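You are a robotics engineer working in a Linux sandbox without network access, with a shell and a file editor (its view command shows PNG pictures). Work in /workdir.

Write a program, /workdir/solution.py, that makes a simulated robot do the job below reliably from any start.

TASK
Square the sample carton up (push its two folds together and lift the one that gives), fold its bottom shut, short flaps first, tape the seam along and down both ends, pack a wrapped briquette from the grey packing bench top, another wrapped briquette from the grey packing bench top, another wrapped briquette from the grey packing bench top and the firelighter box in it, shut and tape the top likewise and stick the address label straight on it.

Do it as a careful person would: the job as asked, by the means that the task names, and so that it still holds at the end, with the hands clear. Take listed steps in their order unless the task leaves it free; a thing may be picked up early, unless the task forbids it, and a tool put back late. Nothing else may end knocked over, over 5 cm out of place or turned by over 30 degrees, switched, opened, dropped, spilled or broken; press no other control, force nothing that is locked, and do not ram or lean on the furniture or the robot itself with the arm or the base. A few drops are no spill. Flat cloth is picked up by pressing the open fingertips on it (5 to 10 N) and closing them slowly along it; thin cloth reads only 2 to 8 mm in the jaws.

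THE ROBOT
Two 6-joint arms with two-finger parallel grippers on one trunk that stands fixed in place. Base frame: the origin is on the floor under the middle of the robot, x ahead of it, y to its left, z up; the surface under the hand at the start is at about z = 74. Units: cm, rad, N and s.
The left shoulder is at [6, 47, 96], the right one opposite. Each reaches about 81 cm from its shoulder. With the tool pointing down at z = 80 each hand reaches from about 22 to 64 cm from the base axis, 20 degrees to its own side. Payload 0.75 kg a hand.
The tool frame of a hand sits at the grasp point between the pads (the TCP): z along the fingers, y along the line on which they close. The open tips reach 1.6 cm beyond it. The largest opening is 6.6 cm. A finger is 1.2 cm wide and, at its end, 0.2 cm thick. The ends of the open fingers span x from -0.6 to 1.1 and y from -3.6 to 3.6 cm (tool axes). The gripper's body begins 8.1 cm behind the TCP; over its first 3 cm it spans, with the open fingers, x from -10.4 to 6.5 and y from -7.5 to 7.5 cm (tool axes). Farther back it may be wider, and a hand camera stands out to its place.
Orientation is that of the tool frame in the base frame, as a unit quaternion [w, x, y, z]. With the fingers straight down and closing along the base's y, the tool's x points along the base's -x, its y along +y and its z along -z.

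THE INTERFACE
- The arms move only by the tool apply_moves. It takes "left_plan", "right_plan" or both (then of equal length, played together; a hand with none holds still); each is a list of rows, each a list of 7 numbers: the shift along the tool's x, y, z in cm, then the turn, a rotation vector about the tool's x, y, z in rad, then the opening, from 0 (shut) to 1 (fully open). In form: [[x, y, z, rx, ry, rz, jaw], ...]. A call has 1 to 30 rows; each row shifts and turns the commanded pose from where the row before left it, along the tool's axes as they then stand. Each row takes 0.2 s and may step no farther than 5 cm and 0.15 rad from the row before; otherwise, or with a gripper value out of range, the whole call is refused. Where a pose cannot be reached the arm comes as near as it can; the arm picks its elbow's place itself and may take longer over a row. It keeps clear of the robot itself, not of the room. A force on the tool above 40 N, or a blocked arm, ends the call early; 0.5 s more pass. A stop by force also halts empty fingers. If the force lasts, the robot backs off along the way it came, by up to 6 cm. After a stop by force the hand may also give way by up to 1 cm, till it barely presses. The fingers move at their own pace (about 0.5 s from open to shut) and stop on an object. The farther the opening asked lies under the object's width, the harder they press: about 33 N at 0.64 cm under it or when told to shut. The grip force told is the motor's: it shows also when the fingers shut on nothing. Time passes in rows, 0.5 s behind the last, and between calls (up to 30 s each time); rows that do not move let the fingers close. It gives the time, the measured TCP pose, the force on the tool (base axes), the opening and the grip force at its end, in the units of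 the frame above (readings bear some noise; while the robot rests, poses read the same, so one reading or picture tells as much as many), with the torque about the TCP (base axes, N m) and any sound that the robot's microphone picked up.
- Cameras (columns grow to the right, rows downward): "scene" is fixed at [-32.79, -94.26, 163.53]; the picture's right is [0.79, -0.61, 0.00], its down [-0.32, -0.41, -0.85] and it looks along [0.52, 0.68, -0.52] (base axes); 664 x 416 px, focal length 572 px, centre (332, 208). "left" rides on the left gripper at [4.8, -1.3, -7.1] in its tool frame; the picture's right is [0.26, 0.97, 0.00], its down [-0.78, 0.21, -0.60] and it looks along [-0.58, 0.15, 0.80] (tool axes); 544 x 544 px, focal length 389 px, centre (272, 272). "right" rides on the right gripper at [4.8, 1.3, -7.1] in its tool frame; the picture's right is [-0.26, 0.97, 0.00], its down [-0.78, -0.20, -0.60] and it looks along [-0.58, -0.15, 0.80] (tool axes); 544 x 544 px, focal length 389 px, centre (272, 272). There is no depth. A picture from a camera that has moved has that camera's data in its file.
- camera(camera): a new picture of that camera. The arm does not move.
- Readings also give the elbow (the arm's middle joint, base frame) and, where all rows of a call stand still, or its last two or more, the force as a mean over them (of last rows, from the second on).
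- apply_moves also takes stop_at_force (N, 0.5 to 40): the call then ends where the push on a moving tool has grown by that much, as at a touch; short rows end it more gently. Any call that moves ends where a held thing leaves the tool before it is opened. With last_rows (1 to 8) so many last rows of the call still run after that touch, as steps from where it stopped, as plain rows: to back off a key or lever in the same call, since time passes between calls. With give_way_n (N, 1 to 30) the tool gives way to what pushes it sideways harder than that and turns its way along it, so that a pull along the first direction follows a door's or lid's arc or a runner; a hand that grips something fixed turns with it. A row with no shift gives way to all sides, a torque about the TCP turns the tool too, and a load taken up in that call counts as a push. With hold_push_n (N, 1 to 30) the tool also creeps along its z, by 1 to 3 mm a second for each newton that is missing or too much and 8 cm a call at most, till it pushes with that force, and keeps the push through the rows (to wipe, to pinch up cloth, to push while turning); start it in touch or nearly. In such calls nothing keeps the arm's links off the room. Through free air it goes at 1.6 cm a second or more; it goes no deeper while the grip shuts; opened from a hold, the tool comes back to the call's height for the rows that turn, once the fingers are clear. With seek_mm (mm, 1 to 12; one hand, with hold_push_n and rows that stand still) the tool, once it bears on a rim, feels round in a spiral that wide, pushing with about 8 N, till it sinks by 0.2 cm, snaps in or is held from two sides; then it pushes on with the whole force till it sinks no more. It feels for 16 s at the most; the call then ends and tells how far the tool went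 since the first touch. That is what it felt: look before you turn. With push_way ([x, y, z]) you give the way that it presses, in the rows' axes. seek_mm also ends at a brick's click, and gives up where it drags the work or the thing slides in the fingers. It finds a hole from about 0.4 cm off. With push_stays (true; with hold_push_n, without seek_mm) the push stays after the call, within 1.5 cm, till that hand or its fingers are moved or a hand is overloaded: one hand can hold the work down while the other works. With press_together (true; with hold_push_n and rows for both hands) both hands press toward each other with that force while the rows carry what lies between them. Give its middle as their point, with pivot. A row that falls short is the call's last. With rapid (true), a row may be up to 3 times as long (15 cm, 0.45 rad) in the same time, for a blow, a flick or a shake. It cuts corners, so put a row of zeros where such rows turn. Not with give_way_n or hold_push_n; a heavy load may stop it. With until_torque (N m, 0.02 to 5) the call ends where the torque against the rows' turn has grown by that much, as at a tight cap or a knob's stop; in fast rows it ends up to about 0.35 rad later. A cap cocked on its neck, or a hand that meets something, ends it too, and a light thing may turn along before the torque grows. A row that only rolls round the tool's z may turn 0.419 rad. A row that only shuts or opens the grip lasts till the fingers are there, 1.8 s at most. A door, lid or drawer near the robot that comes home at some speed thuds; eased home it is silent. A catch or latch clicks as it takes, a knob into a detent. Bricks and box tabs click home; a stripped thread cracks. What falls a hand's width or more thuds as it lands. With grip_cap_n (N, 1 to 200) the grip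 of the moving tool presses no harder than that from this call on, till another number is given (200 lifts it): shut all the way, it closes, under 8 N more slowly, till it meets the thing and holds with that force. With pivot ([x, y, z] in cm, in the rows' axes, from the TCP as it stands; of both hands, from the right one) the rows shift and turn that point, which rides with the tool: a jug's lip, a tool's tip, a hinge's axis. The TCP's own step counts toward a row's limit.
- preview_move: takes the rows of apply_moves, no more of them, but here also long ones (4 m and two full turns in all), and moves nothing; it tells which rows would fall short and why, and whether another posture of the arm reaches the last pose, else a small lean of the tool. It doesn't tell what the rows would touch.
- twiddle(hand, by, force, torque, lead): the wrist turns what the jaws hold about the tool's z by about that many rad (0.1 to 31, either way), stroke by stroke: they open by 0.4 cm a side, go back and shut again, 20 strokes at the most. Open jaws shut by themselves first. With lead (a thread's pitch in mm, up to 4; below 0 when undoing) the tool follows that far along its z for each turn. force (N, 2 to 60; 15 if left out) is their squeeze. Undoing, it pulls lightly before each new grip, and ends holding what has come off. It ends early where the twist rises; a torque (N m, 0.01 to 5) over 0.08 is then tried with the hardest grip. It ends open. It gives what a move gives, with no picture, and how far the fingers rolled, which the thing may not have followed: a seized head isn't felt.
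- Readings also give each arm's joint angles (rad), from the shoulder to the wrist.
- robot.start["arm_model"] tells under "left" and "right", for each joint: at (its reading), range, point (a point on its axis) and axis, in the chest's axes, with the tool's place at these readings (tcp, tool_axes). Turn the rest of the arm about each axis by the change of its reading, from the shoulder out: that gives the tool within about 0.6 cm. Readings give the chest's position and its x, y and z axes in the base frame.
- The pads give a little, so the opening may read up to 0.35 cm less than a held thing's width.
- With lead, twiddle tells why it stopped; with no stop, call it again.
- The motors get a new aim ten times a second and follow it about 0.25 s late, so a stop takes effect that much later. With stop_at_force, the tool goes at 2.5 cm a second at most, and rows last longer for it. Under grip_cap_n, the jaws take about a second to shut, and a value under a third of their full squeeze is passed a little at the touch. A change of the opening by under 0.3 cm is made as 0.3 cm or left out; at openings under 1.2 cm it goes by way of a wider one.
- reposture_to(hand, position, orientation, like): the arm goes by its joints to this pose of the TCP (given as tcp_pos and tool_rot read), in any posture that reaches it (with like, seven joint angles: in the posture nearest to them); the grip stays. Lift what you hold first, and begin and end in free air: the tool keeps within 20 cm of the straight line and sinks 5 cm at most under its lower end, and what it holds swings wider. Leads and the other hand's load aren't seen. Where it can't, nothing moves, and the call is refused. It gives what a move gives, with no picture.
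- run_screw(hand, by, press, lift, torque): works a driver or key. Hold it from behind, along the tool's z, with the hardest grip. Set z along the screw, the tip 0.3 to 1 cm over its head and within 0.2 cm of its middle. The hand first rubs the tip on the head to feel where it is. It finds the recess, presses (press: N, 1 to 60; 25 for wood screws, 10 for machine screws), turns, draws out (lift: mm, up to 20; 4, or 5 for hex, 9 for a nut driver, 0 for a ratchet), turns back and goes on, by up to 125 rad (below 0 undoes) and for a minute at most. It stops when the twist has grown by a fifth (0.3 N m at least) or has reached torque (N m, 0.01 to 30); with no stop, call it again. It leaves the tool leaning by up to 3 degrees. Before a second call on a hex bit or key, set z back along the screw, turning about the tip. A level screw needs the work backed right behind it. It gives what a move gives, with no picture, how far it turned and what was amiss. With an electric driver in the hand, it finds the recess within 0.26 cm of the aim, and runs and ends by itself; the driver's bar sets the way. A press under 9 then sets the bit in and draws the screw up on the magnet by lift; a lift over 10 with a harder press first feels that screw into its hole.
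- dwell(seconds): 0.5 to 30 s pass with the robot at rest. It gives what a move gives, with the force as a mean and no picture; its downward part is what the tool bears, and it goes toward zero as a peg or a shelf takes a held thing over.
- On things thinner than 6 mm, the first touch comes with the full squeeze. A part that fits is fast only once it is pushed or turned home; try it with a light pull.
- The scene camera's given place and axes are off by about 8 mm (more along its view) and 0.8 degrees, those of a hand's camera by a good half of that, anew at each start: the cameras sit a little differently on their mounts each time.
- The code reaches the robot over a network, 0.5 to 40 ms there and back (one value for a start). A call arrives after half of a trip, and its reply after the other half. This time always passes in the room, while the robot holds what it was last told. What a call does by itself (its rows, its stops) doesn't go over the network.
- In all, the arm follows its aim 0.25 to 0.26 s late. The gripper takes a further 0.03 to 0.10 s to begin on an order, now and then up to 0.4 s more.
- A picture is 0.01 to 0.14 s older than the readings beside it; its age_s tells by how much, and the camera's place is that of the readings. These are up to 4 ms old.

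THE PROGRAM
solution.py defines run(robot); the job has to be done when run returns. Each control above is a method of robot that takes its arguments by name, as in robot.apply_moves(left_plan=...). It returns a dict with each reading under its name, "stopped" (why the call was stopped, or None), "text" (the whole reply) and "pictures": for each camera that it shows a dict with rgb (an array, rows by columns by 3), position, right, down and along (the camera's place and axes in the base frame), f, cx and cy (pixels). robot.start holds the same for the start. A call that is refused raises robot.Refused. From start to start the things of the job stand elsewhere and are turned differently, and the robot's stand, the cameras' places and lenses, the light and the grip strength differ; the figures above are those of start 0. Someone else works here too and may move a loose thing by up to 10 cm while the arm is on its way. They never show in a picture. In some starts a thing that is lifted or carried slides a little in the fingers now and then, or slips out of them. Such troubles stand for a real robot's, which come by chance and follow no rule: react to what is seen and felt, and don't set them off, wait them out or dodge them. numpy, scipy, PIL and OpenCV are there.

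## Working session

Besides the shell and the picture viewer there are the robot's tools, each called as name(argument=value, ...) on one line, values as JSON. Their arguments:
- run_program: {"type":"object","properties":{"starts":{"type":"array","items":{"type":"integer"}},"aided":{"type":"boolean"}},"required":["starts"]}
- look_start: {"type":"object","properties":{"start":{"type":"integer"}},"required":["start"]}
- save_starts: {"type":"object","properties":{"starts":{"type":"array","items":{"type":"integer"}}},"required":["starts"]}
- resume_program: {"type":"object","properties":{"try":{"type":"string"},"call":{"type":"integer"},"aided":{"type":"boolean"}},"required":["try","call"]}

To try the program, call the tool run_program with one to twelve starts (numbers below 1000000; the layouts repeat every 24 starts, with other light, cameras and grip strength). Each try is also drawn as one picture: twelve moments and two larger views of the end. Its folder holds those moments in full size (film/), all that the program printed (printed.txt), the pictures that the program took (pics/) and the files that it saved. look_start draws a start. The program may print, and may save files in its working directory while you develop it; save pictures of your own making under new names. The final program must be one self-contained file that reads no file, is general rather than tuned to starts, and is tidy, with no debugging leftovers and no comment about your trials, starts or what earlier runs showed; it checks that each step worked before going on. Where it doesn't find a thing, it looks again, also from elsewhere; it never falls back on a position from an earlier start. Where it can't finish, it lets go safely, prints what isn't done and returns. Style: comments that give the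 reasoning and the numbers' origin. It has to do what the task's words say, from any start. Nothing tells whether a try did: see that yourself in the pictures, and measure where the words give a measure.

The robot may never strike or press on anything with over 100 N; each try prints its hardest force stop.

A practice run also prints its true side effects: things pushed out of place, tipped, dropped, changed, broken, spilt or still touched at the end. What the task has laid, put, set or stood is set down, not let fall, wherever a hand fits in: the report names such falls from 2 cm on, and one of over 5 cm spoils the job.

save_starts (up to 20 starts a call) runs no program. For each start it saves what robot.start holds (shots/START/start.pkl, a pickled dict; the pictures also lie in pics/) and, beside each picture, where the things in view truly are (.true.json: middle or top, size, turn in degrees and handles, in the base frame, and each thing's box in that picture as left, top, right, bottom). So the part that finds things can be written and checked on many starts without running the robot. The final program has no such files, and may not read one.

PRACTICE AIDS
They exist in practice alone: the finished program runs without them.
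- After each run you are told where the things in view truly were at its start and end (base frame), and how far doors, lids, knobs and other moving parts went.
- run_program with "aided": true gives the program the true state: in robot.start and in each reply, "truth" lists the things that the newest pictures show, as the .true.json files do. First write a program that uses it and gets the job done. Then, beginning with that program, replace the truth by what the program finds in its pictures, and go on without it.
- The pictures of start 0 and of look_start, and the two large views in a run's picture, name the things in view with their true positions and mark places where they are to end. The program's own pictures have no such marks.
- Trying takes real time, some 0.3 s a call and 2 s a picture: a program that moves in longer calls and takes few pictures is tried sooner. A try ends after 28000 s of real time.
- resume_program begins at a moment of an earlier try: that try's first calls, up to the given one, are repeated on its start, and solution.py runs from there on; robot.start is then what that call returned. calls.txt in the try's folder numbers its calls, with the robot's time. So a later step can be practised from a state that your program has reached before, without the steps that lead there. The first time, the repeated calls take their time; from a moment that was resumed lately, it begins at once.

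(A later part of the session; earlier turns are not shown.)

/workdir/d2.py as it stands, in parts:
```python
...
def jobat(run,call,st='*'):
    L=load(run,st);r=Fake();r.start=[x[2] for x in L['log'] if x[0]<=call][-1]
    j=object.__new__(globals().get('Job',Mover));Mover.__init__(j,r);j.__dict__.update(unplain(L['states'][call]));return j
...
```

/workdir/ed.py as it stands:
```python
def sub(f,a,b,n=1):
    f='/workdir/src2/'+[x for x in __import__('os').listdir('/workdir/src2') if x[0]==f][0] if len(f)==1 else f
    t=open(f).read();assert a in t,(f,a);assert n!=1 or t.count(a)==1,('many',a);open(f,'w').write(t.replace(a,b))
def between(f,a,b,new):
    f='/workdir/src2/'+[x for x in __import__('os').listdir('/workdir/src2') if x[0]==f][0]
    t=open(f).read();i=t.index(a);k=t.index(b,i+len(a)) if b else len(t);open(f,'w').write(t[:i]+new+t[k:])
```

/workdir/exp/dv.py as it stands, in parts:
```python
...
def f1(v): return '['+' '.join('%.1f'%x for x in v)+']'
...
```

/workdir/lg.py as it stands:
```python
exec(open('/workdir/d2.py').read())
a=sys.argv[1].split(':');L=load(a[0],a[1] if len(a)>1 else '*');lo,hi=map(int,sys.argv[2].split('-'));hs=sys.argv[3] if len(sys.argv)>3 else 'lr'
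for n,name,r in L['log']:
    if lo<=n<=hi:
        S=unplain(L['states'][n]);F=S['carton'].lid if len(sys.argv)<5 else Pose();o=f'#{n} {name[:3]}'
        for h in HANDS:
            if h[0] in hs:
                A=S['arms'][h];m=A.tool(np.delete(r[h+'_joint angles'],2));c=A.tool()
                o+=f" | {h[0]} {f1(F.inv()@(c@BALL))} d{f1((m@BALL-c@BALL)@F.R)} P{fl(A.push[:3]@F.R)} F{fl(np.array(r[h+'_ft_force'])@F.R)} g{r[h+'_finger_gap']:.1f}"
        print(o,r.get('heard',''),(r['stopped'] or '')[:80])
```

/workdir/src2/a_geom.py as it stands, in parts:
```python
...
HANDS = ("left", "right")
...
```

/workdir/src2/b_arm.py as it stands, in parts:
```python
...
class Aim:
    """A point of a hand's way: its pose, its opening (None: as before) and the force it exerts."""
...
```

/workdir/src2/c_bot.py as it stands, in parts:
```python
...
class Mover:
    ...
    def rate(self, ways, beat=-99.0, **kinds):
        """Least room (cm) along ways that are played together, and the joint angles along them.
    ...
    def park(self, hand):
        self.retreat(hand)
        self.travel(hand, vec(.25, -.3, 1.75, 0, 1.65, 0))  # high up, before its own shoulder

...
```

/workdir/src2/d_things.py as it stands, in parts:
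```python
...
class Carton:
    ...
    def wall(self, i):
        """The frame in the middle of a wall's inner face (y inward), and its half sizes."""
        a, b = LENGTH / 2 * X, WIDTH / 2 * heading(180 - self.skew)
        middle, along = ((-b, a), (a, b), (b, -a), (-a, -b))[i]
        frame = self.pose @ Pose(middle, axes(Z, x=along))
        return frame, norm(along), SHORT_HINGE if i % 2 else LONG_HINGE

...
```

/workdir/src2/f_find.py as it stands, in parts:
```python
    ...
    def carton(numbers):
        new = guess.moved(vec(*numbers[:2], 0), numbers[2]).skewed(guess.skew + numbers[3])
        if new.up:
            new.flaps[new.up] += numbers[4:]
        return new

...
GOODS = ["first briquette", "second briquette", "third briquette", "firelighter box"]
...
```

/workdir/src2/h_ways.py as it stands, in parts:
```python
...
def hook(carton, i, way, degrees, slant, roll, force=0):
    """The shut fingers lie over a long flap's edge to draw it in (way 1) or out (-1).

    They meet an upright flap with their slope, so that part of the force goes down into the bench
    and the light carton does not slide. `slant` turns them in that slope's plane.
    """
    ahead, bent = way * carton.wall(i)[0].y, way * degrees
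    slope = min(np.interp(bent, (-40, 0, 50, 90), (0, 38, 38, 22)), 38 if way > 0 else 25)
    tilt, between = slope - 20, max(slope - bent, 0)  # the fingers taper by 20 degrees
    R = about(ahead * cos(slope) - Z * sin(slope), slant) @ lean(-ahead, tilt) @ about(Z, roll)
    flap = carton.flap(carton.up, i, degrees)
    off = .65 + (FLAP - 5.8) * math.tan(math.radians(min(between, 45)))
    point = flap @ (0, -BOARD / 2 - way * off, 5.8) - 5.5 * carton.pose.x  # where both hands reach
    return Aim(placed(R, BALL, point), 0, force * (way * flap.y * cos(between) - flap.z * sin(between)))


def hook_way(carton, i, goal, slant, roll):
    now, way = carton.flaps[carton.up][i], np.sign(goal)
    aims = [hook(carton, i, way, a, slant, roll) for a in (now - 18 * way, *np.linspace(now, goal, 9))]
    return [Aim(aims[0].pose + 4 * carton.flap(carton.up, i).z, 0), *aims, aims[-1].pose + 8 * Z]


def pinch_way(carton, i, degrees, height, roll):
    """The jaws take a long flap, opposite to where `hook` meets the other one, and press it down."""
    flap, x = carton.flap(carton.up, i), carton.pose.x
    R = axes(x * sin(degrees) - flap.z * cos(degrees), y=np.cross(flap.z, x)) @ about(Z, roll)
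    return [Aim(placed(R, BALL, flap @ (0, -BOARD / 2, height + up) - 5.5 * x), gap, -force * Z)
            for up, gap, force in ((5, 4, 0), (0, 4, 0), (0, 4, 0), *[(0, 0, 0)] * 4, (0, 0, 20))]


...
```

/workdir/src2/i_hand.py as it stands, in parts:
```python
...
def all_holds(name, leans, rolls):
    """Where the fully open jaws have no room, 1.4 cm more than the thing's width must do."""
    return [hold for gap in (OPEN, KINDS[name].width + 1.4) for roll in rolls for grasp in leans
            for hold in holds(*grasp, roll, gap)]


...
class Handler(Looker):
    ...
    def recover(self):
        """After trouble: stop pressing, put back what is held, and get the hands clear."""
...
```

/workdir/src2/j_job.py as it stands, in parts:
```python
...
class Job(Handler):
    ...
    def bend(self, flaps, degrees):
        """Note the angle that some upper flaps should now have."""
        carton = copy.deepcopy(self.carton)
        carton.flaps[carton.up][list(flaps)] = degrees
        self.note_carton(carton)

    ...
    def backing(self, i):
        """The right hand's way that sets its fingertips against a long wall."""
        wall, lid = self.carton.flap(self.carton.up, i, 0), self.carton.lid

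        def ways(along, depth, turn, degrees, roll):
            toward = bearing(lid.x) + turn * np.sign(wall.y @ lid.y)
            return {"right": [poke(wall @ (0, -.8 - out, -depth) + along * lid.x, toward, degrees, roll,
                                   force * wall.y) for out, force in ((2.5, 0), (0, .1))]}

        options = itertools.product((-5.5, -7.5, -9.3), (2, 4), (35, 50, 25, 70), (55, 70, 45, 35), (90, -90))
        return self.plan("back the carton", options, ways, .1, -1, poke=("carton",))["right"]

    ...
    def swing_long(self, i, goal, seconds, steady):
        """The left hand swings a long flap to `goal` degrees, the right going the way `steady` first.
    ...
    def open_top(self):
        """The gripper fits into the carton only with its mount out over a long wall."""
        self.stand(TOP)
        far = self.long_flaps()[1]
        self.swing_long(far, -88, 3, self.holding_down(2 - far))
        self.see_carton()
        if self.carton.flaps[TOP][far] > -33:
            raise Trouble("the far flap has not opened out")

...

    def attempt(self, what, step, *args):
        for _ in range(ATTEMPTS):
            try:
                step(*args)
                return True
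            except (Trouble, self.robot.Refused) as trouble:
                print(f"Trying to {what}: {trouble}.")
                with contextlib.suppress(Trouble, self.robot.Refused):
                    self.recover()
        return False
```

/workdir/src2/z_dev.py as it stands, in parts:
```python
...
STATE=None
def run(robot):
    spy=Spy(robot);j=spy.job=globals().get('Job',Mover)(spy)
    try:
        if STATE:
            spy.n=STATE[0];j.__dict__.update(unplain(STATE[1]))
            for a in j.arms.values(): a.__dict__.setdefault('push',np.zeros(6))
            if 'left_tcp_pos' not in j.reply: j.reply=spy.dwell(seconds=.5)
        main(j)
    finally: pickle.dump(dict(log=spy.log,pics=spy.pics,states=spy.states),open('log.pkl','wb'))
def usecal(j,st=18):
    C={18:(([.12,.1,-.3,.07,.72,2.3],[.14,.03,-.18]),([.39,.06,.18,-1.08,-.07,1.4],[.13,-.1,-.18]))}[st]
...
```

resume_program(try="068_start27", call=463, aided=true)

```text
start 27: the program ran to its end; ended at 1219 s after 56 calls; force stops 0; side effects: none; picture: runs/075_start27/film.png
truly, at the start (base frame, cm): wrapped briquette middle [29.9, -13.8, 75.9], turned -15.0 degrees; sample carton inside top [34.6, 29.6, 81.8], turned -78.0 degrees; wrapped briquette middle [27.6, -25.0, 75.9], turned -136.0 degrees; wrapped briquette middle [26.5, -3.2, 75.9], turned -23.0 degrees; firelighter box middle [40.0, -24.5, 75.5], turned -141.0 degrees; address label middle [47.0, -10.4, 81.5], turned -53.0 degrees; sample carton front bottom flap middle [30.3, 28.6, 74.2], turned to 0.0 degrees (shut 90.0, open 0.0); sample carton back bottom flap middle [33.5, 14.0, 75.1], turned to 0.0 degrees (shut 90.0, open 0.0); sample carton left bottom flap middle [29.9, 32.1, 74.8],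 turned to 0.0 degrees (shut 90.0, open 0.0); sample carton back wall middle [42.2, 15.9, 75.1], turned to 178.0 degrees (shut 90.0, open 0.0); sample carton left wall middle [38.2, 34.0, 74.8], turned to 2.0 degrees (shut 90.0, open 0.0); sample carton right bottom flap middle [34.6, 10.6, 74.4], turned to -0.0 degrees (shut 90.0, open 0.0); sample carton front top flap middle [47.6, 32.5, 74.2], turned to 0.0 degrees (shut 90.0, open 0.0); sample carton left top flap middle [46.5, 35.8, 74.8], turned to 0.0 degrees (shut 90.0, open 0.0); sample carton back top flap middle [50.8, 17.8, 75.1], turned to 0.0 degrees (shut 90.0, open 0.0); label feeder middle [49.1, -8.8, 77.7], turned -53.0 degrees
truly, at the end (base frame, cm): sample carton middle [43.1, 17.9, 79.2], turned -111.0 degrees; wrapped briquette middle [38.5, 28.5, 76.6], turned -14.0 degrees; wrapped briquette middle [37.2, 24.2, 76.6], turned -19.0 degrees; firelighter box middle [33.5, 14.4, 76.2], turned 158.0 degrees; address label middle [47.0, -10.4, 81.5], turned -53.0 degrees; sample carton right top flap middle [33.2, 13.7, 84.3], turned to 84.0 degrees (shut 90.0, open 0.0); sample carton left top flap middle [38.7, 27.4, 84.4], turned to 82.5 degrees (shut 90.0, open 0.0); sample carton right wall middle [31.8, 10.1, 79.2], turned to 88.9 degrees (shut 90.0, open 0.0); sample carton back top flap middle [28.8, 23.2, 88.1], turned to 0.9 degrees (shut 90.0, open 0.0); sample carton left wall middle [40.0, 31.0, 79.2], turned to 88.9 degrees (shut 90.0, open 0.0); sample carton front top flap middle [45.9, 16.8, 86.7], turned to -52.0 degrees (shut 90.0, open 0.0); red tape gun middle [38.7, 53.3, 76.9], turned 16.0 degrees; label feeder middle [49.1, -8.8, 77.7], turned -53.0 degrees; sample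 carton right bottom flap middle [33.2, 13.7, 74.5], turned to 89.7 degrees (shut 90.0, open 0.0); sample carton back wall middle [28.7, 23.2, 79.2], turned to 91.1 degrees (shut 90.0, open 0.0); sample carton left bottom flap middle [38.7, 27.4, 74.5], turned to 89.7 degrees (shut 90.0, open 0.0)
truly, parts that move: sample carton front bottom flap turns from 90 (shut) to 0 (open) degrees: 0 at the start, 0 to 90.3 on the way, 90 at the end; sample carton back bottom flap turns from 90 (shut) to 0 (open) degrees: 0 at the start, 0 to 0 on the way, 0 at the end; sample carton left bottom flap turns from 90 (shut) to 0 (open) degrees: 0 at the start, 0 to 89.9 on the way, 89.7 at the end; sample carton back wall turns from 90 (shut) to 0 (open) degrees: 178 at the start, 91.1 to 178 on the way, 91.1 at the end; sample carton left wall turns from 90 (shut) to 0 (open) degrees: 2 at the start, 2 to 88.9 on the way, 88.9 at the end; sample carton right bottom flap turns from 90 (shut) to 0 (open) degrees: -0 at the start, -0 to 90 on the way, 89.7 at the end; sample carton front top flap turns from 90 (shut) to 0 (open) degrees: 0 at the start, -52.1 to 0 on the way, -52 at the end; sample carton left top flap turns from 90 (shut) to 0 (open) degrees: 0 at the start, 0 to 136.6 on the way, 82.5 at the end
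== 12 fold the top's short flaps @463 t=1022.8
  #469 carton [36.5 22.7 68.5] 89 [-51 2 0 -3] sh 0.81 err [-0.2 -0.4 0.0 -0.2] true 89 [-52 0 1 -2]
  #480 carton [36.6 22.8 68.0] 89 [-52 46 1 46] sh 0.75 err [-0.1 -0.4 0.0 -0.3] true 89 [-52 56 1 45]
   crease a flap [-1] -0.8  l/7: carton r6 s12 -0.8;
   crease a flap [1] -0.8  l/7: carton r6 s17 -0.8;
== 13 fold the top's long flaps @491 t=1176.4
  #498 carton [36.6 22.8 68.0] 89 [-51 84 1 87] sh 0.74 err [-0.1 -0.4 0.0 -0.4] true 89 [-52 83 1 84]
#499 reposture left [ 0.    0.01  0.    0.01 -0.   -0.    0.  ]
#500 reposture right [ 0.    0.02  0.    0.01 -0.    0.    0.  ]
  #509 carton [35.8 20.1 68.4] 89 [-51 84 1 89] sh 0.82 err [-0.2 -0.4 0.0 -0.3] true 89 [-52 82 1 84]
  NO ROOM fold a long flap [0, 0]  l/19: joint2 r0 -5.9; r/19: carton r0 s12 0.3;
Trying to fold the top's long flaps: there is no room to fold a long flap.
#510 reposture left [ 0.    0.01  0.    0.01 -0.   -0.    0.  ]
#511 reposture right [ 0.    0.02  0.    0.01 -0.    0.    0.  ]
  #517 carton [35.8 20.1 68.3] 89 [-51 84 1 93] sh 0.76 err [-0.1 -0.4 0.0 -0.4] true 89 [-52 82 1 84]
  NO ROOM fold a long flap [0, 0]  l/19: joint2 r0 -5.9; r/19: carton r0 s12 0.3;
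Trying to fold the top's long flaps: there is no room to fold a long flap.
#518 reposture left [ 0.    0.01  0.    0.01 -0.   -0.    0.  ]
#519 reposture right [ 0.    0.02  0.    0.01 -0.    0.    0.  ]
GAVE UP
```

```bash
cd /workdir && cat > tmp/t.py <<'EOF'
exec(open('/workdir/d2.py').read())
j=jobat(68,342)
for a in (-52,-45,-40,-35,-30,-25):
    j.bend([0],a);o=''
    for n in range(4):
        ways=functools.partial(packing_ways,j.carton.lid,n)
        rs=[max(j.rate(ways(h,w),poke=('bench','carton'))[0] for w in (90,-90)) for h in all_holds(GOODS[n],((20,3),(15,2.5),(20,2.5),(15,2)),[0])[:8:2]]
        o+=' '+f1(rs)
    print(a,o)
EOF
./py tmp/t.py
```

```text
-52  [0.7 0.7 0.7 0.7] [0.7 0.7 0.7 0.7] [0.8 0.9 0.8 0.9] [0.6 0.7 0.6 0.7]
-45  [0.7 0.4 0.7 0.7] [0.7 0.7 0.7 0.7] [0.8 0.9 0.8 0.9] [0.6 0.7 0.6 0.7]
-40  [0.7 -0.0 0.7 0.3] [0.7 0.4 0.7 0.7] [0.8 0.5 0.8 0.9] [0.6 0.2 0.6 0.6]
-35  [0.4 -0.5 0.7 -0.1] [0.7 -0.1 0.7 0.4] [0.8 -0.0 0.8 0.4] [0.6 -0.3 0.6 0.2]
-30  [-0.1 -0.9 0.3 -0.5] [0.3 -0.6 0.7 -0.1] [0.3 -0.5 0.8 -0.1] [0.1 -0.7 0.5 -0.3]
-25  [-0.6 -1.3 -0.1 -0.8] [-0.2 -1.1 0.2 -0.6] [-0.2 -1.1 0.2 -0.6] [-0.4 -1.2 0.0 -0.8]
```

```bash
cd /workdir && cat > tmp/e1.py <<'EOF'
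exec(open('/workdir/ed.py').read())
between('h','def hook_way(','def pinch_way(','''def hook_way(carton, i, goal, slant, roll):
    now, way = carton.flaps[carton.up][i], np.sign(goal)
    aims = [hook(carton, i, way, a, slant, roll) for a in np.linspace(now, goal, 9)]
    behind = aims[0].pose - 1.8 * way * carton.wall(i)[0].y
    return [Aim(behind + 4 * Z, 0), behind, *aims, aims[-1].pose + 8 * Z]


''')
sub('h','(-40, 0, 50, 90), (0, 38, 38, 22)','(-40, 0, 50, 90), (8, 38, 38, 22)')
sub('h','min(between, 45)','min(between, 52)')
sub('j','swing_long(far, -88, 3,','swing_long(far, -75, 3,')
sub('j','[far] > -33','[far] > -28')
EOF
python3 tmp/e1.py; echo 'ATTEMPTS=2' > exp/o.py && ./m 67 281
```

```text
(no output)
```

resume_program(try="067_start27", call=281, aided=true)

```text
start 27: the program ran to its end; ended at 1622 s after 389 calls; force stops 0; side effects: none; picture: runs/076_start27/film.png
truly, at the start (base frame, cm): wrapped briquette middle [29.9, -13.8, 75.9], turned -15.0 degrees; sample carton inside top [34.6, 29.6, 81.8], turned -78.0 degrees; wrapped briquette middle [27.6, -25.0, 75.9], turned -136.0 degrees; wrapped briquette middle [26.5, -3.2, 75.9], turned -23.0 degrees; firelighter box middle [40.0, -24.5, 75.5], turned -141.0 degrees; address label middle [47.0, -10.4, 81.5], turned -53.0 degrees; sample carton front bottom flap middle [30.3, 28.6, 74.2], turned to 0.0 degrees (shut 90.0, open 0.0); sample carton back bottom flap middle [33.5, 14.0, 75.1], turned to 0.0 degrees (shut 90.0, open 0.0); sample carton left bottom flap middle [29.9, 32.1, 74.8], turned to 0.0 degrees (shut 90.0, open 0.0); sample carton back wall middle [42.2, 15.9, 75.1], turned to 178.0 degrees (shut 90.0, open 0.0); sample carton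 left wall middle [38.2, 34.0, 74.8], turned to 2.0 degrees (shut 90.0, open 0.0); sample carton right bottom flap middle [34.6, 10.6, 74.4], turned to -0.0 degrees (shut 90.0, open 0.0); sample carton front top flap middle [47.6, 32.5, 74.2], turned to 0.0 degrees (shut 90.0, open 0.0); sample carton left top flap middle [46.5, 35.8, 74.8], turned to 0.0 degrees (shut 90.0, open 0.0); sample carton back top flap middle [50.8, 17.8, 75.1], turned to 0.0 degrees (shut 90.0, open 0.0); label feeder middle [49.1, -8.8, 77.7], turned -53.0 degrees
truly, at the end (base frame, cm): sample carton middle [43.3, 17.7, 79.2], turned -111.0 degrees; address label middle [33.0, 21.2, 84.5], turned -22.0 degrees; sample carton left top flap middle [38.8, 27.3, 83.9], turned to 89.9 degrees (shut 90.0, open 0.0); sample carton back top flap middle [32.4, 21.7, 84.3], turned to 90.0 degrees (shut 90.0, open 0.0); sample carton left wall middle [40.1, 30.8, 79.2], turned to 89.2 degrees (shut 90.0, open 0.0); sample carton front top flap middle [39.7, 19.1, 84.3], turned to 90.2 degrees (shut 90.0, open 0.0); sample carton back wall middle [28.9, 23.1, 79.2], turned to 90.8 degrees (shut 90.0, open 0.0); sample carton right top flap middle [33.4, 13.6, 83.9], turned to 89.9 degrees (shut 90.0, open 0.0); red tape gun middle [38.6, 53.6, 76.9], turned 15.0 degrees; grate middle [39.0, -53.2, 74.8], turned 0.0 degrees; narrow clay tile middle [51.9, -55.5, 79.0], turned -90.0 degrees; narrow clay tile middle [55.3, -55.5, 79.0], turned -90.0 degrees; wide clay tile middle [58.7, -55.5, 79.0], turned -90.0 degrees; sample carton right wall middle [32.0, 10.0, 79.2], turned to 89.2 degrees (shut 90.0, open 0.0)
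truly, parts that move: sample carton front bottom flap turns from 90 (shut) to 0 (open) degrees: 0 at the start, 0 to 90.5 on the way, 90 at the end; sample carton back bottom flap turns from 90 (shut) to 0 (open) degrees: 0 at the start, 0 to 90.7 on the way, 90 at the end; sample carton left bottom flap turns from 90 (shut) to 0 (open) degrees: 0 at the start, 0 to 97.1 on the way, 89.7 at the end; sample carton back wall turns from 90 (shut) to 0 (open) degrees: 178 at the start, 90.7 to 178 on the way, 90.8 at the end; sample carton left wall turns from 90 (shut) to 0 (open) degrees: 2 at the start, 2 to 89.3 on the way, 89.2 at the end; sample carton right bottom flap turns from 90 (shut) to 0 (open) degrees: -0 at the start, -0 to 97.7 on the way, 89.7 at the end; sample carton front top flap turns from 90 (shut) to 0 (open) degrees: 0 at the start, -77.7 to 90.3 on the way, 90.2 at the end; sample carton left top flap turns from 90 (shut) to 0 (open) degrees: 0 at the start, 0 to 138.8 on the way, 89.9 at the end
-0.4 0.0 -0.3] true 89 [53 88 53 88]
== 14 tack the top shut @545 t=1315.6
  #551 carton [36.0 22.5 71.0] 89 [53 85 53 90] sh 0.76 err [-0.1 -0.4 0.0 -0.2] true 89 [53 88 53 88]
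#552 reposture left [ 0.    0.01  0.    0.01 -0.   -0.    0.  ]
#553 reposture right [ 0.    0.02  0.    0.01 -0.    0.    0.  ]
  #562 carton [35.9 20.1 68.4] 89 [53 85 69 91] sh 0.84 err [-0.1 -0.4 0.0 -0.2] true 89 [53 88 53 88]
  #565 tape gun [30.3 48.7 15.6] err [0.1 -0.4 -0.4]
   in hand [0.7 0.3 -0.2] [-0.0 0.1 1.0]
#580 l [ 36.4  23.3 103.4] d [-0.1 -0.1 -0.4] r1.1 F [ 0. -2.  4.] g 2.18  {'heard': 'rip'}
#581 l [ 43.3  40.6 101.7] d [-0.1  0.2 -0.1] r1.4 F [-3. -0. -3.] g 2.18  {'heard': 'rip, rip'}
#582 l [45.8 47.1 90.5] d [-0.1  0.1 -0.1] r1.6 F [ 4.  5. -6.] g 2.18  {'heard': 'rip'}
#583 l [45.9 47.1 89.4] d [0.  0.1 0. ] r0.6 F [ 0.  5. -0.] g 2.18  {'heard': 'rip'}
#584 l [45.9 47.1 87.7] d [-0.1  0.1 -0. ] r0.6 F [ 1.  6. -1.] g 2.18  {'heard': 'rip'}
#589 l [43.1 40.3 95.4] d [ 0.   0.3 -0. ] r0.4 F [ 4.  3. -8.] g 2.2  {'heard': 'snap'}
  #595 carton [35.9 20.0 68.2] 89 [90 85 90 91] sh 0.78 err [-0.2 -0.4 0.0 -0.4] true 89 [90 nan 90 90]
== 15 tape the top @595 t=1421.8
  #598 carton [35.9 20.0 68.2] 89 [90 85 90 91] sh 0.77 err [-0.2 -0.5 0.0 -0.4] true 89 [90 nan 90 90]
   in hand [0.6 0.3 -0.3] [-0.0 0.1 0.9]
#609 l [25.7 -3.5 91.9] d [-0.1  0.2 -0.5] r0.6 F [-2. -6. -6.] g 2.18  {'heard': 'rip'}
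#610 l [ 29.3   5.3 103.9] d [ 0.   0.  -0.3] r1.6 F [ 1. -6. -6.] g 2.18  {'heard': 'rip'}
#611 l [ 31.    9.8 103.6] d [ 0.2  0.3 -0.1] r1.6 F [-0. -1.  4.] g 2.18  {'heard': 'rip'}
#612 l [ 38.4  28.1 103.6] d [-0.2  0.2 -0.1] r1.1 F [ 1. -3.  1.] g 2.18  {'heard': 'rip, rip, rip, rip, rip'}
#613 l [45.2 45.  97.8] d [-0.3  0.3 -0.1] r1.3 F [-3. -1. -2.] g 2.18  {'heard': 'rip'}
#614 l [45.9 46.9 90.8] d [-0.2  0.2 -0. ] r1.8 F [ 3.  6. -6.] g 2.18  {'heard': 'rip'}
#615 l [46.  47.1 89.7] d [-0.1  0.2  0.1] r0.8 F [ 2.  3. -0.] g 2.18  {'heard': 'rip'}
#616 l [46.  47.1 87.9] d [-0.3  0.3  0.1] r0.7 F [ 0.  5. -1.] g 2.18  {'heard': 'rip'}
#621 l [43.3 40.3 95.5] d [-0.2  0.5 -0. ] r0.5 F [ 4.  5. -8.] g 2.2  {'heard': 'snap'}
  #635 carton [36.0 20.0 68.3] 89 [90 85 90 91] sh 0.73 err [-0.1 -0.4 0.0 -0.3] true 89 [90 90 90 90]
== 16 lay the label on @635 t=1532.3
  #647 carton [35.9 20.0 68.3] 89 [90 84 90 88] sh 0.75 err [-0.2 -0.4 0.0 -0.3] true 89 [90 90 90 90]
  #650 label [46.7 -10.8 36.8] err [-0.3 -0.4 -0.2]
== 17 press it on @659 t=1579.3
END 670 1622.1
```

```bash
cd /workdir && grep -v "reposture\| l \[" runs/076_start27/printed.txt | head -42 | cut -c1-150
```

```text
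== 7 turn the carton over and open its top @281 t=654.8
  #287 carton [35.1 19.4 67.3] 90 [90 82 90 83] sh 0.79 err [-0.2 -0.4 0.0 -0.7] true 89 [90 97 91 98]
  #300 carton [35.5 20.4 67.8] 89 [1 -1 1 -2] sh 0.77 err [-0.2 -0.4 0.0 -0.6] true 89 [1 0 1 -0]
  #324 carton [35.6 20.3 68.2] 89 [-44 4 1 -2] sh 0.79 err [-0.2 -0.4 0.0 -0.2] true 89 [-43 0 1 -0]
== 8 pack the first briquette @324 t=745.2
  #330 carton [35.6 20.3 68.2] 89 [-43 3 0 -2] sh 0.84 err [-0.2 -0.4 0.0 -0.2] true 89 [-43 0 1 -0]
  #333 third briquette [26.4 -3.5 156.4] err [-0.1 -0.3 -0.6]
== 9 pack the second briquette @344 t=786.0
  #350 carton [35.6 20.3 68.2] 89 [-43 4 1 -2] sh 0.82 err [-0.2 -0.4 0.0 -0.3] true 89 [-43 0 1 -0]
  #353 second briquette [28.5 -13.8 164.0] err [-1.4 0.0 -1.0]
  #368 second briquette [28.4 1.3 149.6] err [-0.2 -0.4 -0.4]
== 10 pack the third briquette @380 t=866.2
  #386 carton [35.7 20.4 68.1] 89 [-43 4 0 -2] sh 0.80 err [-0.1 -0.4 0.0 -0.3] true 89 [-43 0 1 -0]
  #389 first briquette [27.3 -25.4 43.8] err [-0.3 -0.4 -0.2]
  #403 first briquette [29.6 0.1 149.7] err [-0.3 -0.4 -0.3]
== 11 pack the firelighter box @413 t=928.9
  #419 carton [36.3 21.9 68.8] 89 [-44 2 1 -3] sh 0.76 err [-0.2 -0.4 0.0 -0.1] true 89 [-43 0 0 -0]
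  #422 firelighter box [39.7 -25.0 39.1] err [-0.3 -0.5 0.1]
  #439 firelighter box [29.3 0.1 151.4] err [-0.4 -0.4 0.4]
== 12 fold the top's short flaps @451 t=1007.1
  #457 carton [36.3 21.9 68.7] 89 [-43 2 -1 -3] sh 0.79 err [-0.1 -0.4 0.0 -0.3] true 89 [-43 0 0 -1]
  #469 carton [36.5 21.9 67.9] 89 [-43 46 0 51] sh 0.73 err [-0.1 -0.4 0.0 -0.4] true 89 [-43 58 0 49]
   crease a flap [-1] -0.8  l/7: carton r6 s12 -0.8;
   crease a flap [-1] -0.6  l/7: carton r6 s12 -0.6;
== 13 fold the top's long flaps @480 t=1166.5
  #487 carton [36.5 22.0 68.1] 89 [-43 84 -0 86] sh 0.71 err [-0.1 -0.4 0.0 -0.3] true 89 [-43 84 0 86]
   back the carton [-9.3, 2, 35, 35, -90] -0.5  r/2: carton r1 s8 -0.5;
#488 r [22.2 17.1 83.3] d [-2.1  0.7  2.5] r2.3 F [-0.  2.  2.] g 0.0  {'right hand out of reach, approached as far as the arm can': "row 17 (row 17: 
  #519 carton [36.1 22.4 72.1] 89 [52 83 2 89] sh 0.81 err [-0.2 -0.4 0.0 -0.2] true 89 [53 88 1 87]
  #545 carton [36.0 22.5 71.0] 89 [53 85 53 89] sh 0.75 err [-0.1 -0.4 0.0 -0.3] true 89 [53 88 53 88]
== 14 tack the top shut @545 t=1315.6
  #551 carton [36.0 22.5 71.0] 89 [53 85 53 90] sh 0.76 err [-0.1 -0.4 0.0 -0.2] true 89 [53 88 53 88]
  #562 carton [35.9 20.1 68.4] 89 [53 85 69 91] sh 0.84 err [-0.1 -0.4 0.0 -0.2] true 89 [53 88 53 88]
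  #565 tape gun [30.3 48.7 15.6] err [0.1 -0.4 -0.4]
   in hand [0.7 0.3 -0.2] [-0.0 0.1 1.0]
  #595 carton [35.9 20.0 68.2] 89 [90 85 90 91] sh 0.78 err [-0.2 -0.4 0.0 -0.4] true 89 [90 nan 90 90]
== 15 tape the top @595 t=1421.8
  #598 carton [35.9 20.0 68.2] 89 [90 85 90 91] sh 0.77 err [-0.2 -0.5 0.0 -0.4] true 89 [90 nan 90 90]
   in hand [0.6 0.3 -0.3] [-0.0 0.1 0.9]
  #635 carton [36.0 20.0 68.3] 89 [90 85 90 91] sh 0.73 err [-0.1 -0.4 0.0 -0.3] true 89 [90 90 90 90]
== 16 lay the label on @635 t=1532.3
  #647 carton [35.9 20.0 68.3] 89 [90 84 90 88] sh 0.75 err [-0.2 -0.4 0.0 -0.3] true 89 [90 90 90 90]
```

View /workdir/runs/076_start27/film.png

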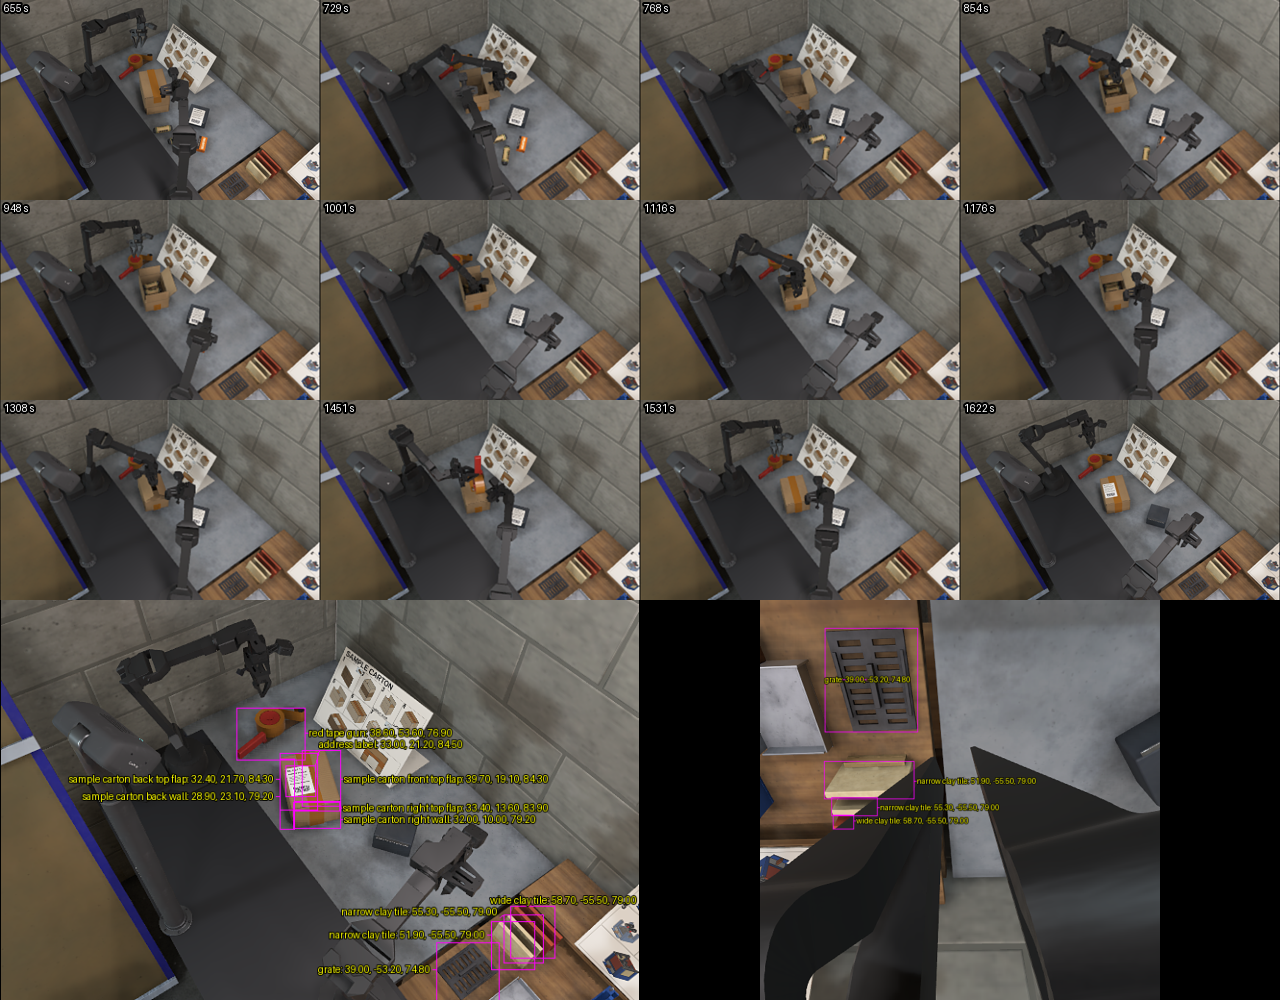

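```bash
cd /workdir && grep "#488" runs/076_start27/printed.txt; ./py lg.py 76 488-494 r | cut -c1-100; ls -ld --time-style=full-iso runs/07[3-6]* solution.py | cut -c30-; cat tmp/lay.py | head -20; ls shots
```

```text
#488 r [22.2 17.1 83.3] d [-2.1  0.7  2.5] r2.3 F [-0.  2.  2.] g 0.0  {'right hand out of reach, approached as far as the arm can': "row 17 (row 17: the arm would meet the robot's body; short by 1.5 cm and 0.017 rad)"}
#488 app | r [-9.4 10.8 -2.2] d[-0.1 2.2 2.5] P[0 0 0] F[1 1 2] g0.0  
#489 rep | r [-9.4 10.8 -2.2] d[0.2 -0.1 1.1] P[0 0 0] F[-0 -1 1] g0.0  
#490 app | r [-9.4 8.3 -2.1] d[-0.2 0.3 -0.8] P[0 -0 0] F[7 3 -1] g0.0  
#491 app | r [-9.4 8.3 -2.1] d[-0.1 0.4 -0.5] P[0 -0 0] F[5 2 -2] g0.0  
#492 app | r [-9.4 8.3 -2.1] d[-0.2 0.4 -0.6] P[0 -0 0] F[5 3 -1] g0.0  
#493 app | r [-9.4 8.3 -2.1] d[-0.2 -0.1 -0.6] P[0 -3 0] F[7 5 -0] g0.0  
#494 app | r [-9.4 8.3 -2.1] d[-0.2 -0.4 -0.6] P[0 -5 0] F[7 6 -1] g0.0  
96 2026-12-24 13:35:12.085052223 +0000 runs/073_start27
96 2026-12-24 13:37:34.521057429 +0000 runs/074_start27
96 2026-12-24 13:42:06.233067360 +0000 runs/075_start27
96 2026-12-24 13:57:47.129101749 +0000 runs/076_start27
35 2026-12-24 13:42:33.231517722 +0000 solution.py
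import json,glob,pickle,numpy as np
for s in range(24):
    T={};B={}
    for f in glob.glob(f'shots/{s}/pics/*.true.json'):
        J=json.load(open(f));J=J if isinstance(J,list) else J.get('things',J)
        for t in J:
            if t['name']=='wrapped briquette': B[tuple(t['centre'])]=t
            else: T[t['name']]=t
    def f(n):
        t=T.get(n) if isinstance(n,str) else n
        if t is None: return '      -       '
        c=t.get('centre',t.get('top'));return '(%3.0f,%3.0f,%4.0f)'%(c[0],c[1],t.get('yaw',0))
    t=T.get('sample carton inside');c='      -       '
    if t:
        a=np.radians(t['yaw']);ex=np.array([np.cos(a),np.sin(a)]);ey=np.array([-ex[1],ex[0]]);p=np.array(t['top'][:2])+4.5*ey+7.5*ex;c='(%3.0f,%3.0f,%4.0f)'%(*p,t['yaw'])
    print('%2d'%s,'C',c,'G',f('red tape gun'),'F',f('label feeder'),'Lf',f('carton leaflet'),'Bx',f('firelighter box'),*[f(b) for b in sorted(B.values(),key=lambda t:-t['centre'][1])])
    if s==0: print([(k,v.get('centre',v.get('top')),v.get('size')) for k,v in T.items() if 'bench' in k or 'leaf' in k])
0
1
10
11
12
13
14
15
16
17
18
19
2
20
21
22
23
3
4
5
6
7
8
9
```

```bash
cd /workdir && cat > tmp/e1.py <<'EOF'
exec(open('/workdir/ed.py').read())
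sub('j','(2, 4), (35, 50, 25, 70), (55, 70, 45, 35), (90, -90))','(2, 1), (35, 50, 25, 15), (55, 70, 45, 35), (90, -90))')
sub('j','((2.5, 0), (0, .1))','((1.8, 0), (0, .1))')
open('/workdir/src2/j_job.py','a').write('''

def run(robot):
    job = Job(robot)
    steps = job.steps()
    while steps and job.attempt(*steps[0]):
        del steps[0]
    job.attempt("get the hands clear", job.finish)
    print("Not done: " + "; ".join(step[0] for step in steps) + "." if steps else "The carton is ready.")
''')
sub('j','''    def attempt(self''','''    def finish(self):
        self.recover()
        for hand in HANDS:
            self.park(hand)

    def attempt(self''')
EOF
python3 tmp/e1.py; cat mk.py; head -30 src2/a_geom.py; python3 tmp/lay.py; time bash simall
```

```text
import sys,pickle,glob,os
# mk.py [final] exp/x.py [run[:start] call]
a=sys.argv[1:];files=[x for x in a if x.endswith('.py')];rest=[x for x in a if not x.endswith('.py') and x!='final']
src=sorted(glob.glob('/workdir/src2/*.py'))
if 'final' in a: src=[s for s in src if 'z_dev' not in s]
t=''.join(open(f).read() for f in src)+''.join('\n'+open(f).read() for f in files)
if rest:
    r=rest[0].split(':');d=glob.glob(f'/workdir/runs/{int(r[0]):03d}_start{r[1] if len(r)>1 else "*"}')[0]
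    st=pickle.load(open(d+'/log.pkl','rb'))['states'][int(rest[1])]
    t+=f'\nSTATE=pickle.loads({pickle.dumps((int(rest[1]),st))!r})\n'
open('/workdir/solution.py','w').write(t)
import contextlib
import copy
import functools
import itertools
import math
import re

import cv2
import numpy as np
from scipy.interpolate import interp1d
from scipy.ndimage import gaussian_filter1d, minimum_filter1d
from scipy.spatial.transform import Rotation

# ----------------------------------------------------------------------------------------------
# Geometry. Lengths are in cm; angles are in rad unless a function says degrees.
# ----------------------------------------------------------------------------------------------

X, Y, Z = np.eye(3)
HANDS = ("left", "right")
OTHER = {"left": "right", "right": "left"}
BENCH = 74.0  # height of the bench top, from the task


class Trouble(Exception):
    """A step cannot be done, or its check failed."""


def vec(*values):
    return np.array(values, float)

 0 C ( 41, 38, -61) G       -        F       -        Lf       -        Bx ( 49, -9, 163) ( 33, 14, -12) ( 38,  5,  -2) ( 33, -2,  -4)
[]
 1 C ( 34, 22,-129) G       -        F ( 49, -6, -77) Lf       -        Bx ( 47,-29,-163) ( 33, -4,   9) ( 28,-13,  15) ( 26,-24, -24)
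 2 C ( 37, 16,-125) G       -        F ( 47,-13, -82) Lf       -        Bx ( 49,-28,-171) ( 27, -6,  -9) ( 29,-14,   6) ( 34,-30, -69)
 3 C ( 41, 23, -78) G       -        F ( 49, -9, -53) Lf       -        Bx ( 40,-24,-141) ( 26, -3, -23) ( 30,-14, -15) ( 28,-25,-136)
 4 C ( 36, 19,-119) G       -        F ( 47,-11, -96) Lf       -        Bx ( 53,-23,  -9) ( 31,-14,-124) ( 31,-29,  -1) ( 29,-36,  19)
 5 C ( 33, 22, -77) G       -        F ( 48, -8,-107) Lf ( 68, 14, -87) Bx ( 43,-22,   2) ( 27, -2,  12) ( 31,-18,  -5) ( 41,-34,-116)
 6 C ( 32, 14, -53) G       -        F ( 49,-19,-103) Lf ( 71,  3, -91) Bx ( 38,-38, 110) ( 27, -8, -23) ( 26,-18,  23) ( 35,-29, 175)
 7 C ( 54, 33, -73) G       -        F ( 58,  8, -76) Lf       -        Bx ( 40,-16,  70) ( 34, 16, -38) ( 34,  7,   5) ( 42, -4,  -4)
 8 C ( 43, 19, -90) G       -        F ( 45,-10,-108) Lf       -        Bx ( 38,-23,   3) ( 27, -4, -11) ( 30,-14,  30) ( 33,-32,  -8)
 9 C ( 29, 25, -71) G       -        F ( 48,  5, -70) Lf       -        Bx ( 54,-10, 106) ( 34,  1,-118) ( 28,-13,   0) ( 28,-23,  48)
10 C ( 34, 14, -90) G       -        F ( 47,-14, -90) Lf       -        Bx ( 49,-30, -29) ( 27,-12,   0) ( 27,-19,   2) ( 37,-29,  75)
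11 C ( 34, 24, -90) G ( 36, 57,  10) F ( 47, -4, -90) Lf ( 69, 24, -90) Bx ( 52,-16,  -2) ( 27, -2,   0) ( 27, -9,   2) ( 45,-26,   3)
12 C ( 37, 20,-127) G       -        F ( 45, -7, -74) Lf       -        Bx ( 50,-21, -63) ( 26, -3,  18) ( 29,-13,  -8) ( 29,-25, -16)
13 C ( 34, 19, -90) G       -        F ( 47,-10, -90) Lf       -        Bx ( 40,-24, -35) ( 27, -6,   0) ( 27,-14,   2) ( 27,-21,   4)
14 C ( 34, 19, -90) G       -        F       -        Lf       -        Bx ( 48,-29, -64) ( 27, -6,   0) ( 27,-14,   2) ( 27,-21,   4)
15 C ( 34, 29, -90) G       -        F ( 47,  0, -90) Lf       -        Bx ( 47,-19, 122) ( 36, -1,  89) ( 27, -4,   2) ( 33,-12, 172)
16 C ( 38, 25, -93) G       -        F       -        Lf       -        Bx ( 51,-24,  -6) ( 27,  1,   0) ( 31, -8,  29) ( 28,-19,   4)
17 C ( 38, 21, -81) G       -        F ( 48, -6, -94) Lf       -        Bx ( 44,-32, -60) ( 32, -4,   6) ( 29,-17, -23) ( 43,-19, 153)
18 C ( 34, 14, -90) G       -        F ( 47,-14, -90) Lf       -        Bx ( 46,-27, 174) ( 27,-12,   0) ( 27,-19,   2) ( 27,-26,   4)
19 C ( 35, 15,-109) G       -        F ( 48, -9, -72) Lf       -        Bx ( 53,-23,  28) ( 28, -7,   3) ( 26,-18, -12) ( 38,-26, 114)
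20 C ( 31, 22,-116) G       -        F       -        Lf ( 63, 20, -90) Bx ( 50,-28,  41) ( 27, -5,-161) ( 34,-14, -13) ( 26,-22,  -3)
21 C ( 38, 37, -95) G       -        F       -        Lf       -        Bx ( 49, -3, -15) ( 34, 15,  20) ( 40,  6, -11) ( 40,-14, -13)
22 C ( 34, 29, -90) G       -        F ( 47,  0, -90) Lf       -        Bx ( 39,-18, -83) ( 27,  4,   0) ( 27, -4,   2) ( 27,-11,   4)
23 C ( 34, 24, -90) G       -        F ( 47, -4, -90) Lf ( 69, 24, -90) Bx ( 44,-24, 160) ( 27, -2,   0) ( 32, -9,-177) ( 27,-16,   4)
#### start 24
   spot [35.0 25.0 66.0]
Traceback (most recent call last):
  File "/workdir/sim.py", line 40, in <module>
    print('#### start',st);r=R();r.start,S=world(int(st));j=Ideal(r);j.__dict__.update(unplain(S));j.k=1;main(j)
                                                                                                         ~~~~^^^
  File "/workdir/exp/dv.py", line 72, in main
    if not j.attempt(*S[j.k]): print('GAVE UP');return
           ~~~~~~~~~^^^^^^^^^
  File "/workdir/sim.py", line 28, in attempt
    try: step(*a)
         ~~~~^^^^
  File "/workdir/src2/j_job.py", line 134, in make_room
    self.see_carton()
    ~~~~~~~~~~~~~~~^^
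  File "/workdir/sim.py", line 25, in see_carton
    def see_carton(s): return Looker.see_carton(s)
                              ~~~~~~~~~~~~~~~~~^^^
  File "/workdir/src2/g_look.py", line 144, in see_carton
    fits = [refit(guess) for guess in guesses]
            ~~~~~^^^^^^^
  File "/workdir/src2/g_look.py", line 139, in refit
    return fit_carton(views, swing_flaps(views, fit_carton(views, guess)[0]))
                             ~~~~~~~~~~~^^^^^^^^^^^^^^^^^^^^^^^^^^^^^^^^^^^^
  File "/workdir/src2/f_find.py", line 62, in swing_flaps
    worths = [view.free * (view.kind("card") - 3 * view.kind("pale")) for view in views]
              ^^^^^^^^^
AttributeError: 'V' object has no attribute 'free'
#### start 30
   spot [38.0 15.0 63.0]
Traceback (most recent call last):
  File "/workdir/sim.py", line 40, in <module>
    print('#### start',st);r=R();r.start,S=world(int(st));j=Ideal(r);j.__dict__.update(unplain(S));j.k=1;main(j)
                                                                                                         ~~~~^^^
  File "/workdir/exp/dv.py", line 72, in main
    if not j.attempt(*S[j.k]): print('GAVE UP');return
           ~~~~~~~~~^^^^^^^^^
  File "/workdir/sim.py", line 28, in attempt
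    try: step(*a)
         ~~~~^^^^
  File "/workdir/src2/j_job.py", line 134, in make_room
    self.see_carton()
    ~~~~~~~~~~~~~~~^^
  File "/workdir/sim.py", line 25, in see_carton
    def see_carton(s): return Looker.see_carton(s)
                              ~~~~~~~~~~~~~~~~~^^^
  File "/workdir/src2/g_look.py", line 144, in see_carton
    fits = [refit(guess) for guess in guesses]
            ~~~~~^^^^^^^
  File "/workdir/src2/g_look.py", line 139, in refit
    return fit_carton(views, swing_flaps(views, fit_carton(views, guess)[0]))
                             ~~~~~~~~~~~^^^^^^^^^^^^^^^^^^^^^^^^^^^^^^^^^^^^
  File "/workdir/src2/f_find.py", line 62, in swing_flaps
    worths = [view.free * (view.kind("card") - 3 * view.kind("pale")) for view in views]
              ^^^^^^^^^
AttributeError: 'V' object has no attribute 'free'
real	0m0.753s
user	0m1.367s
sys	0m0.069s
```

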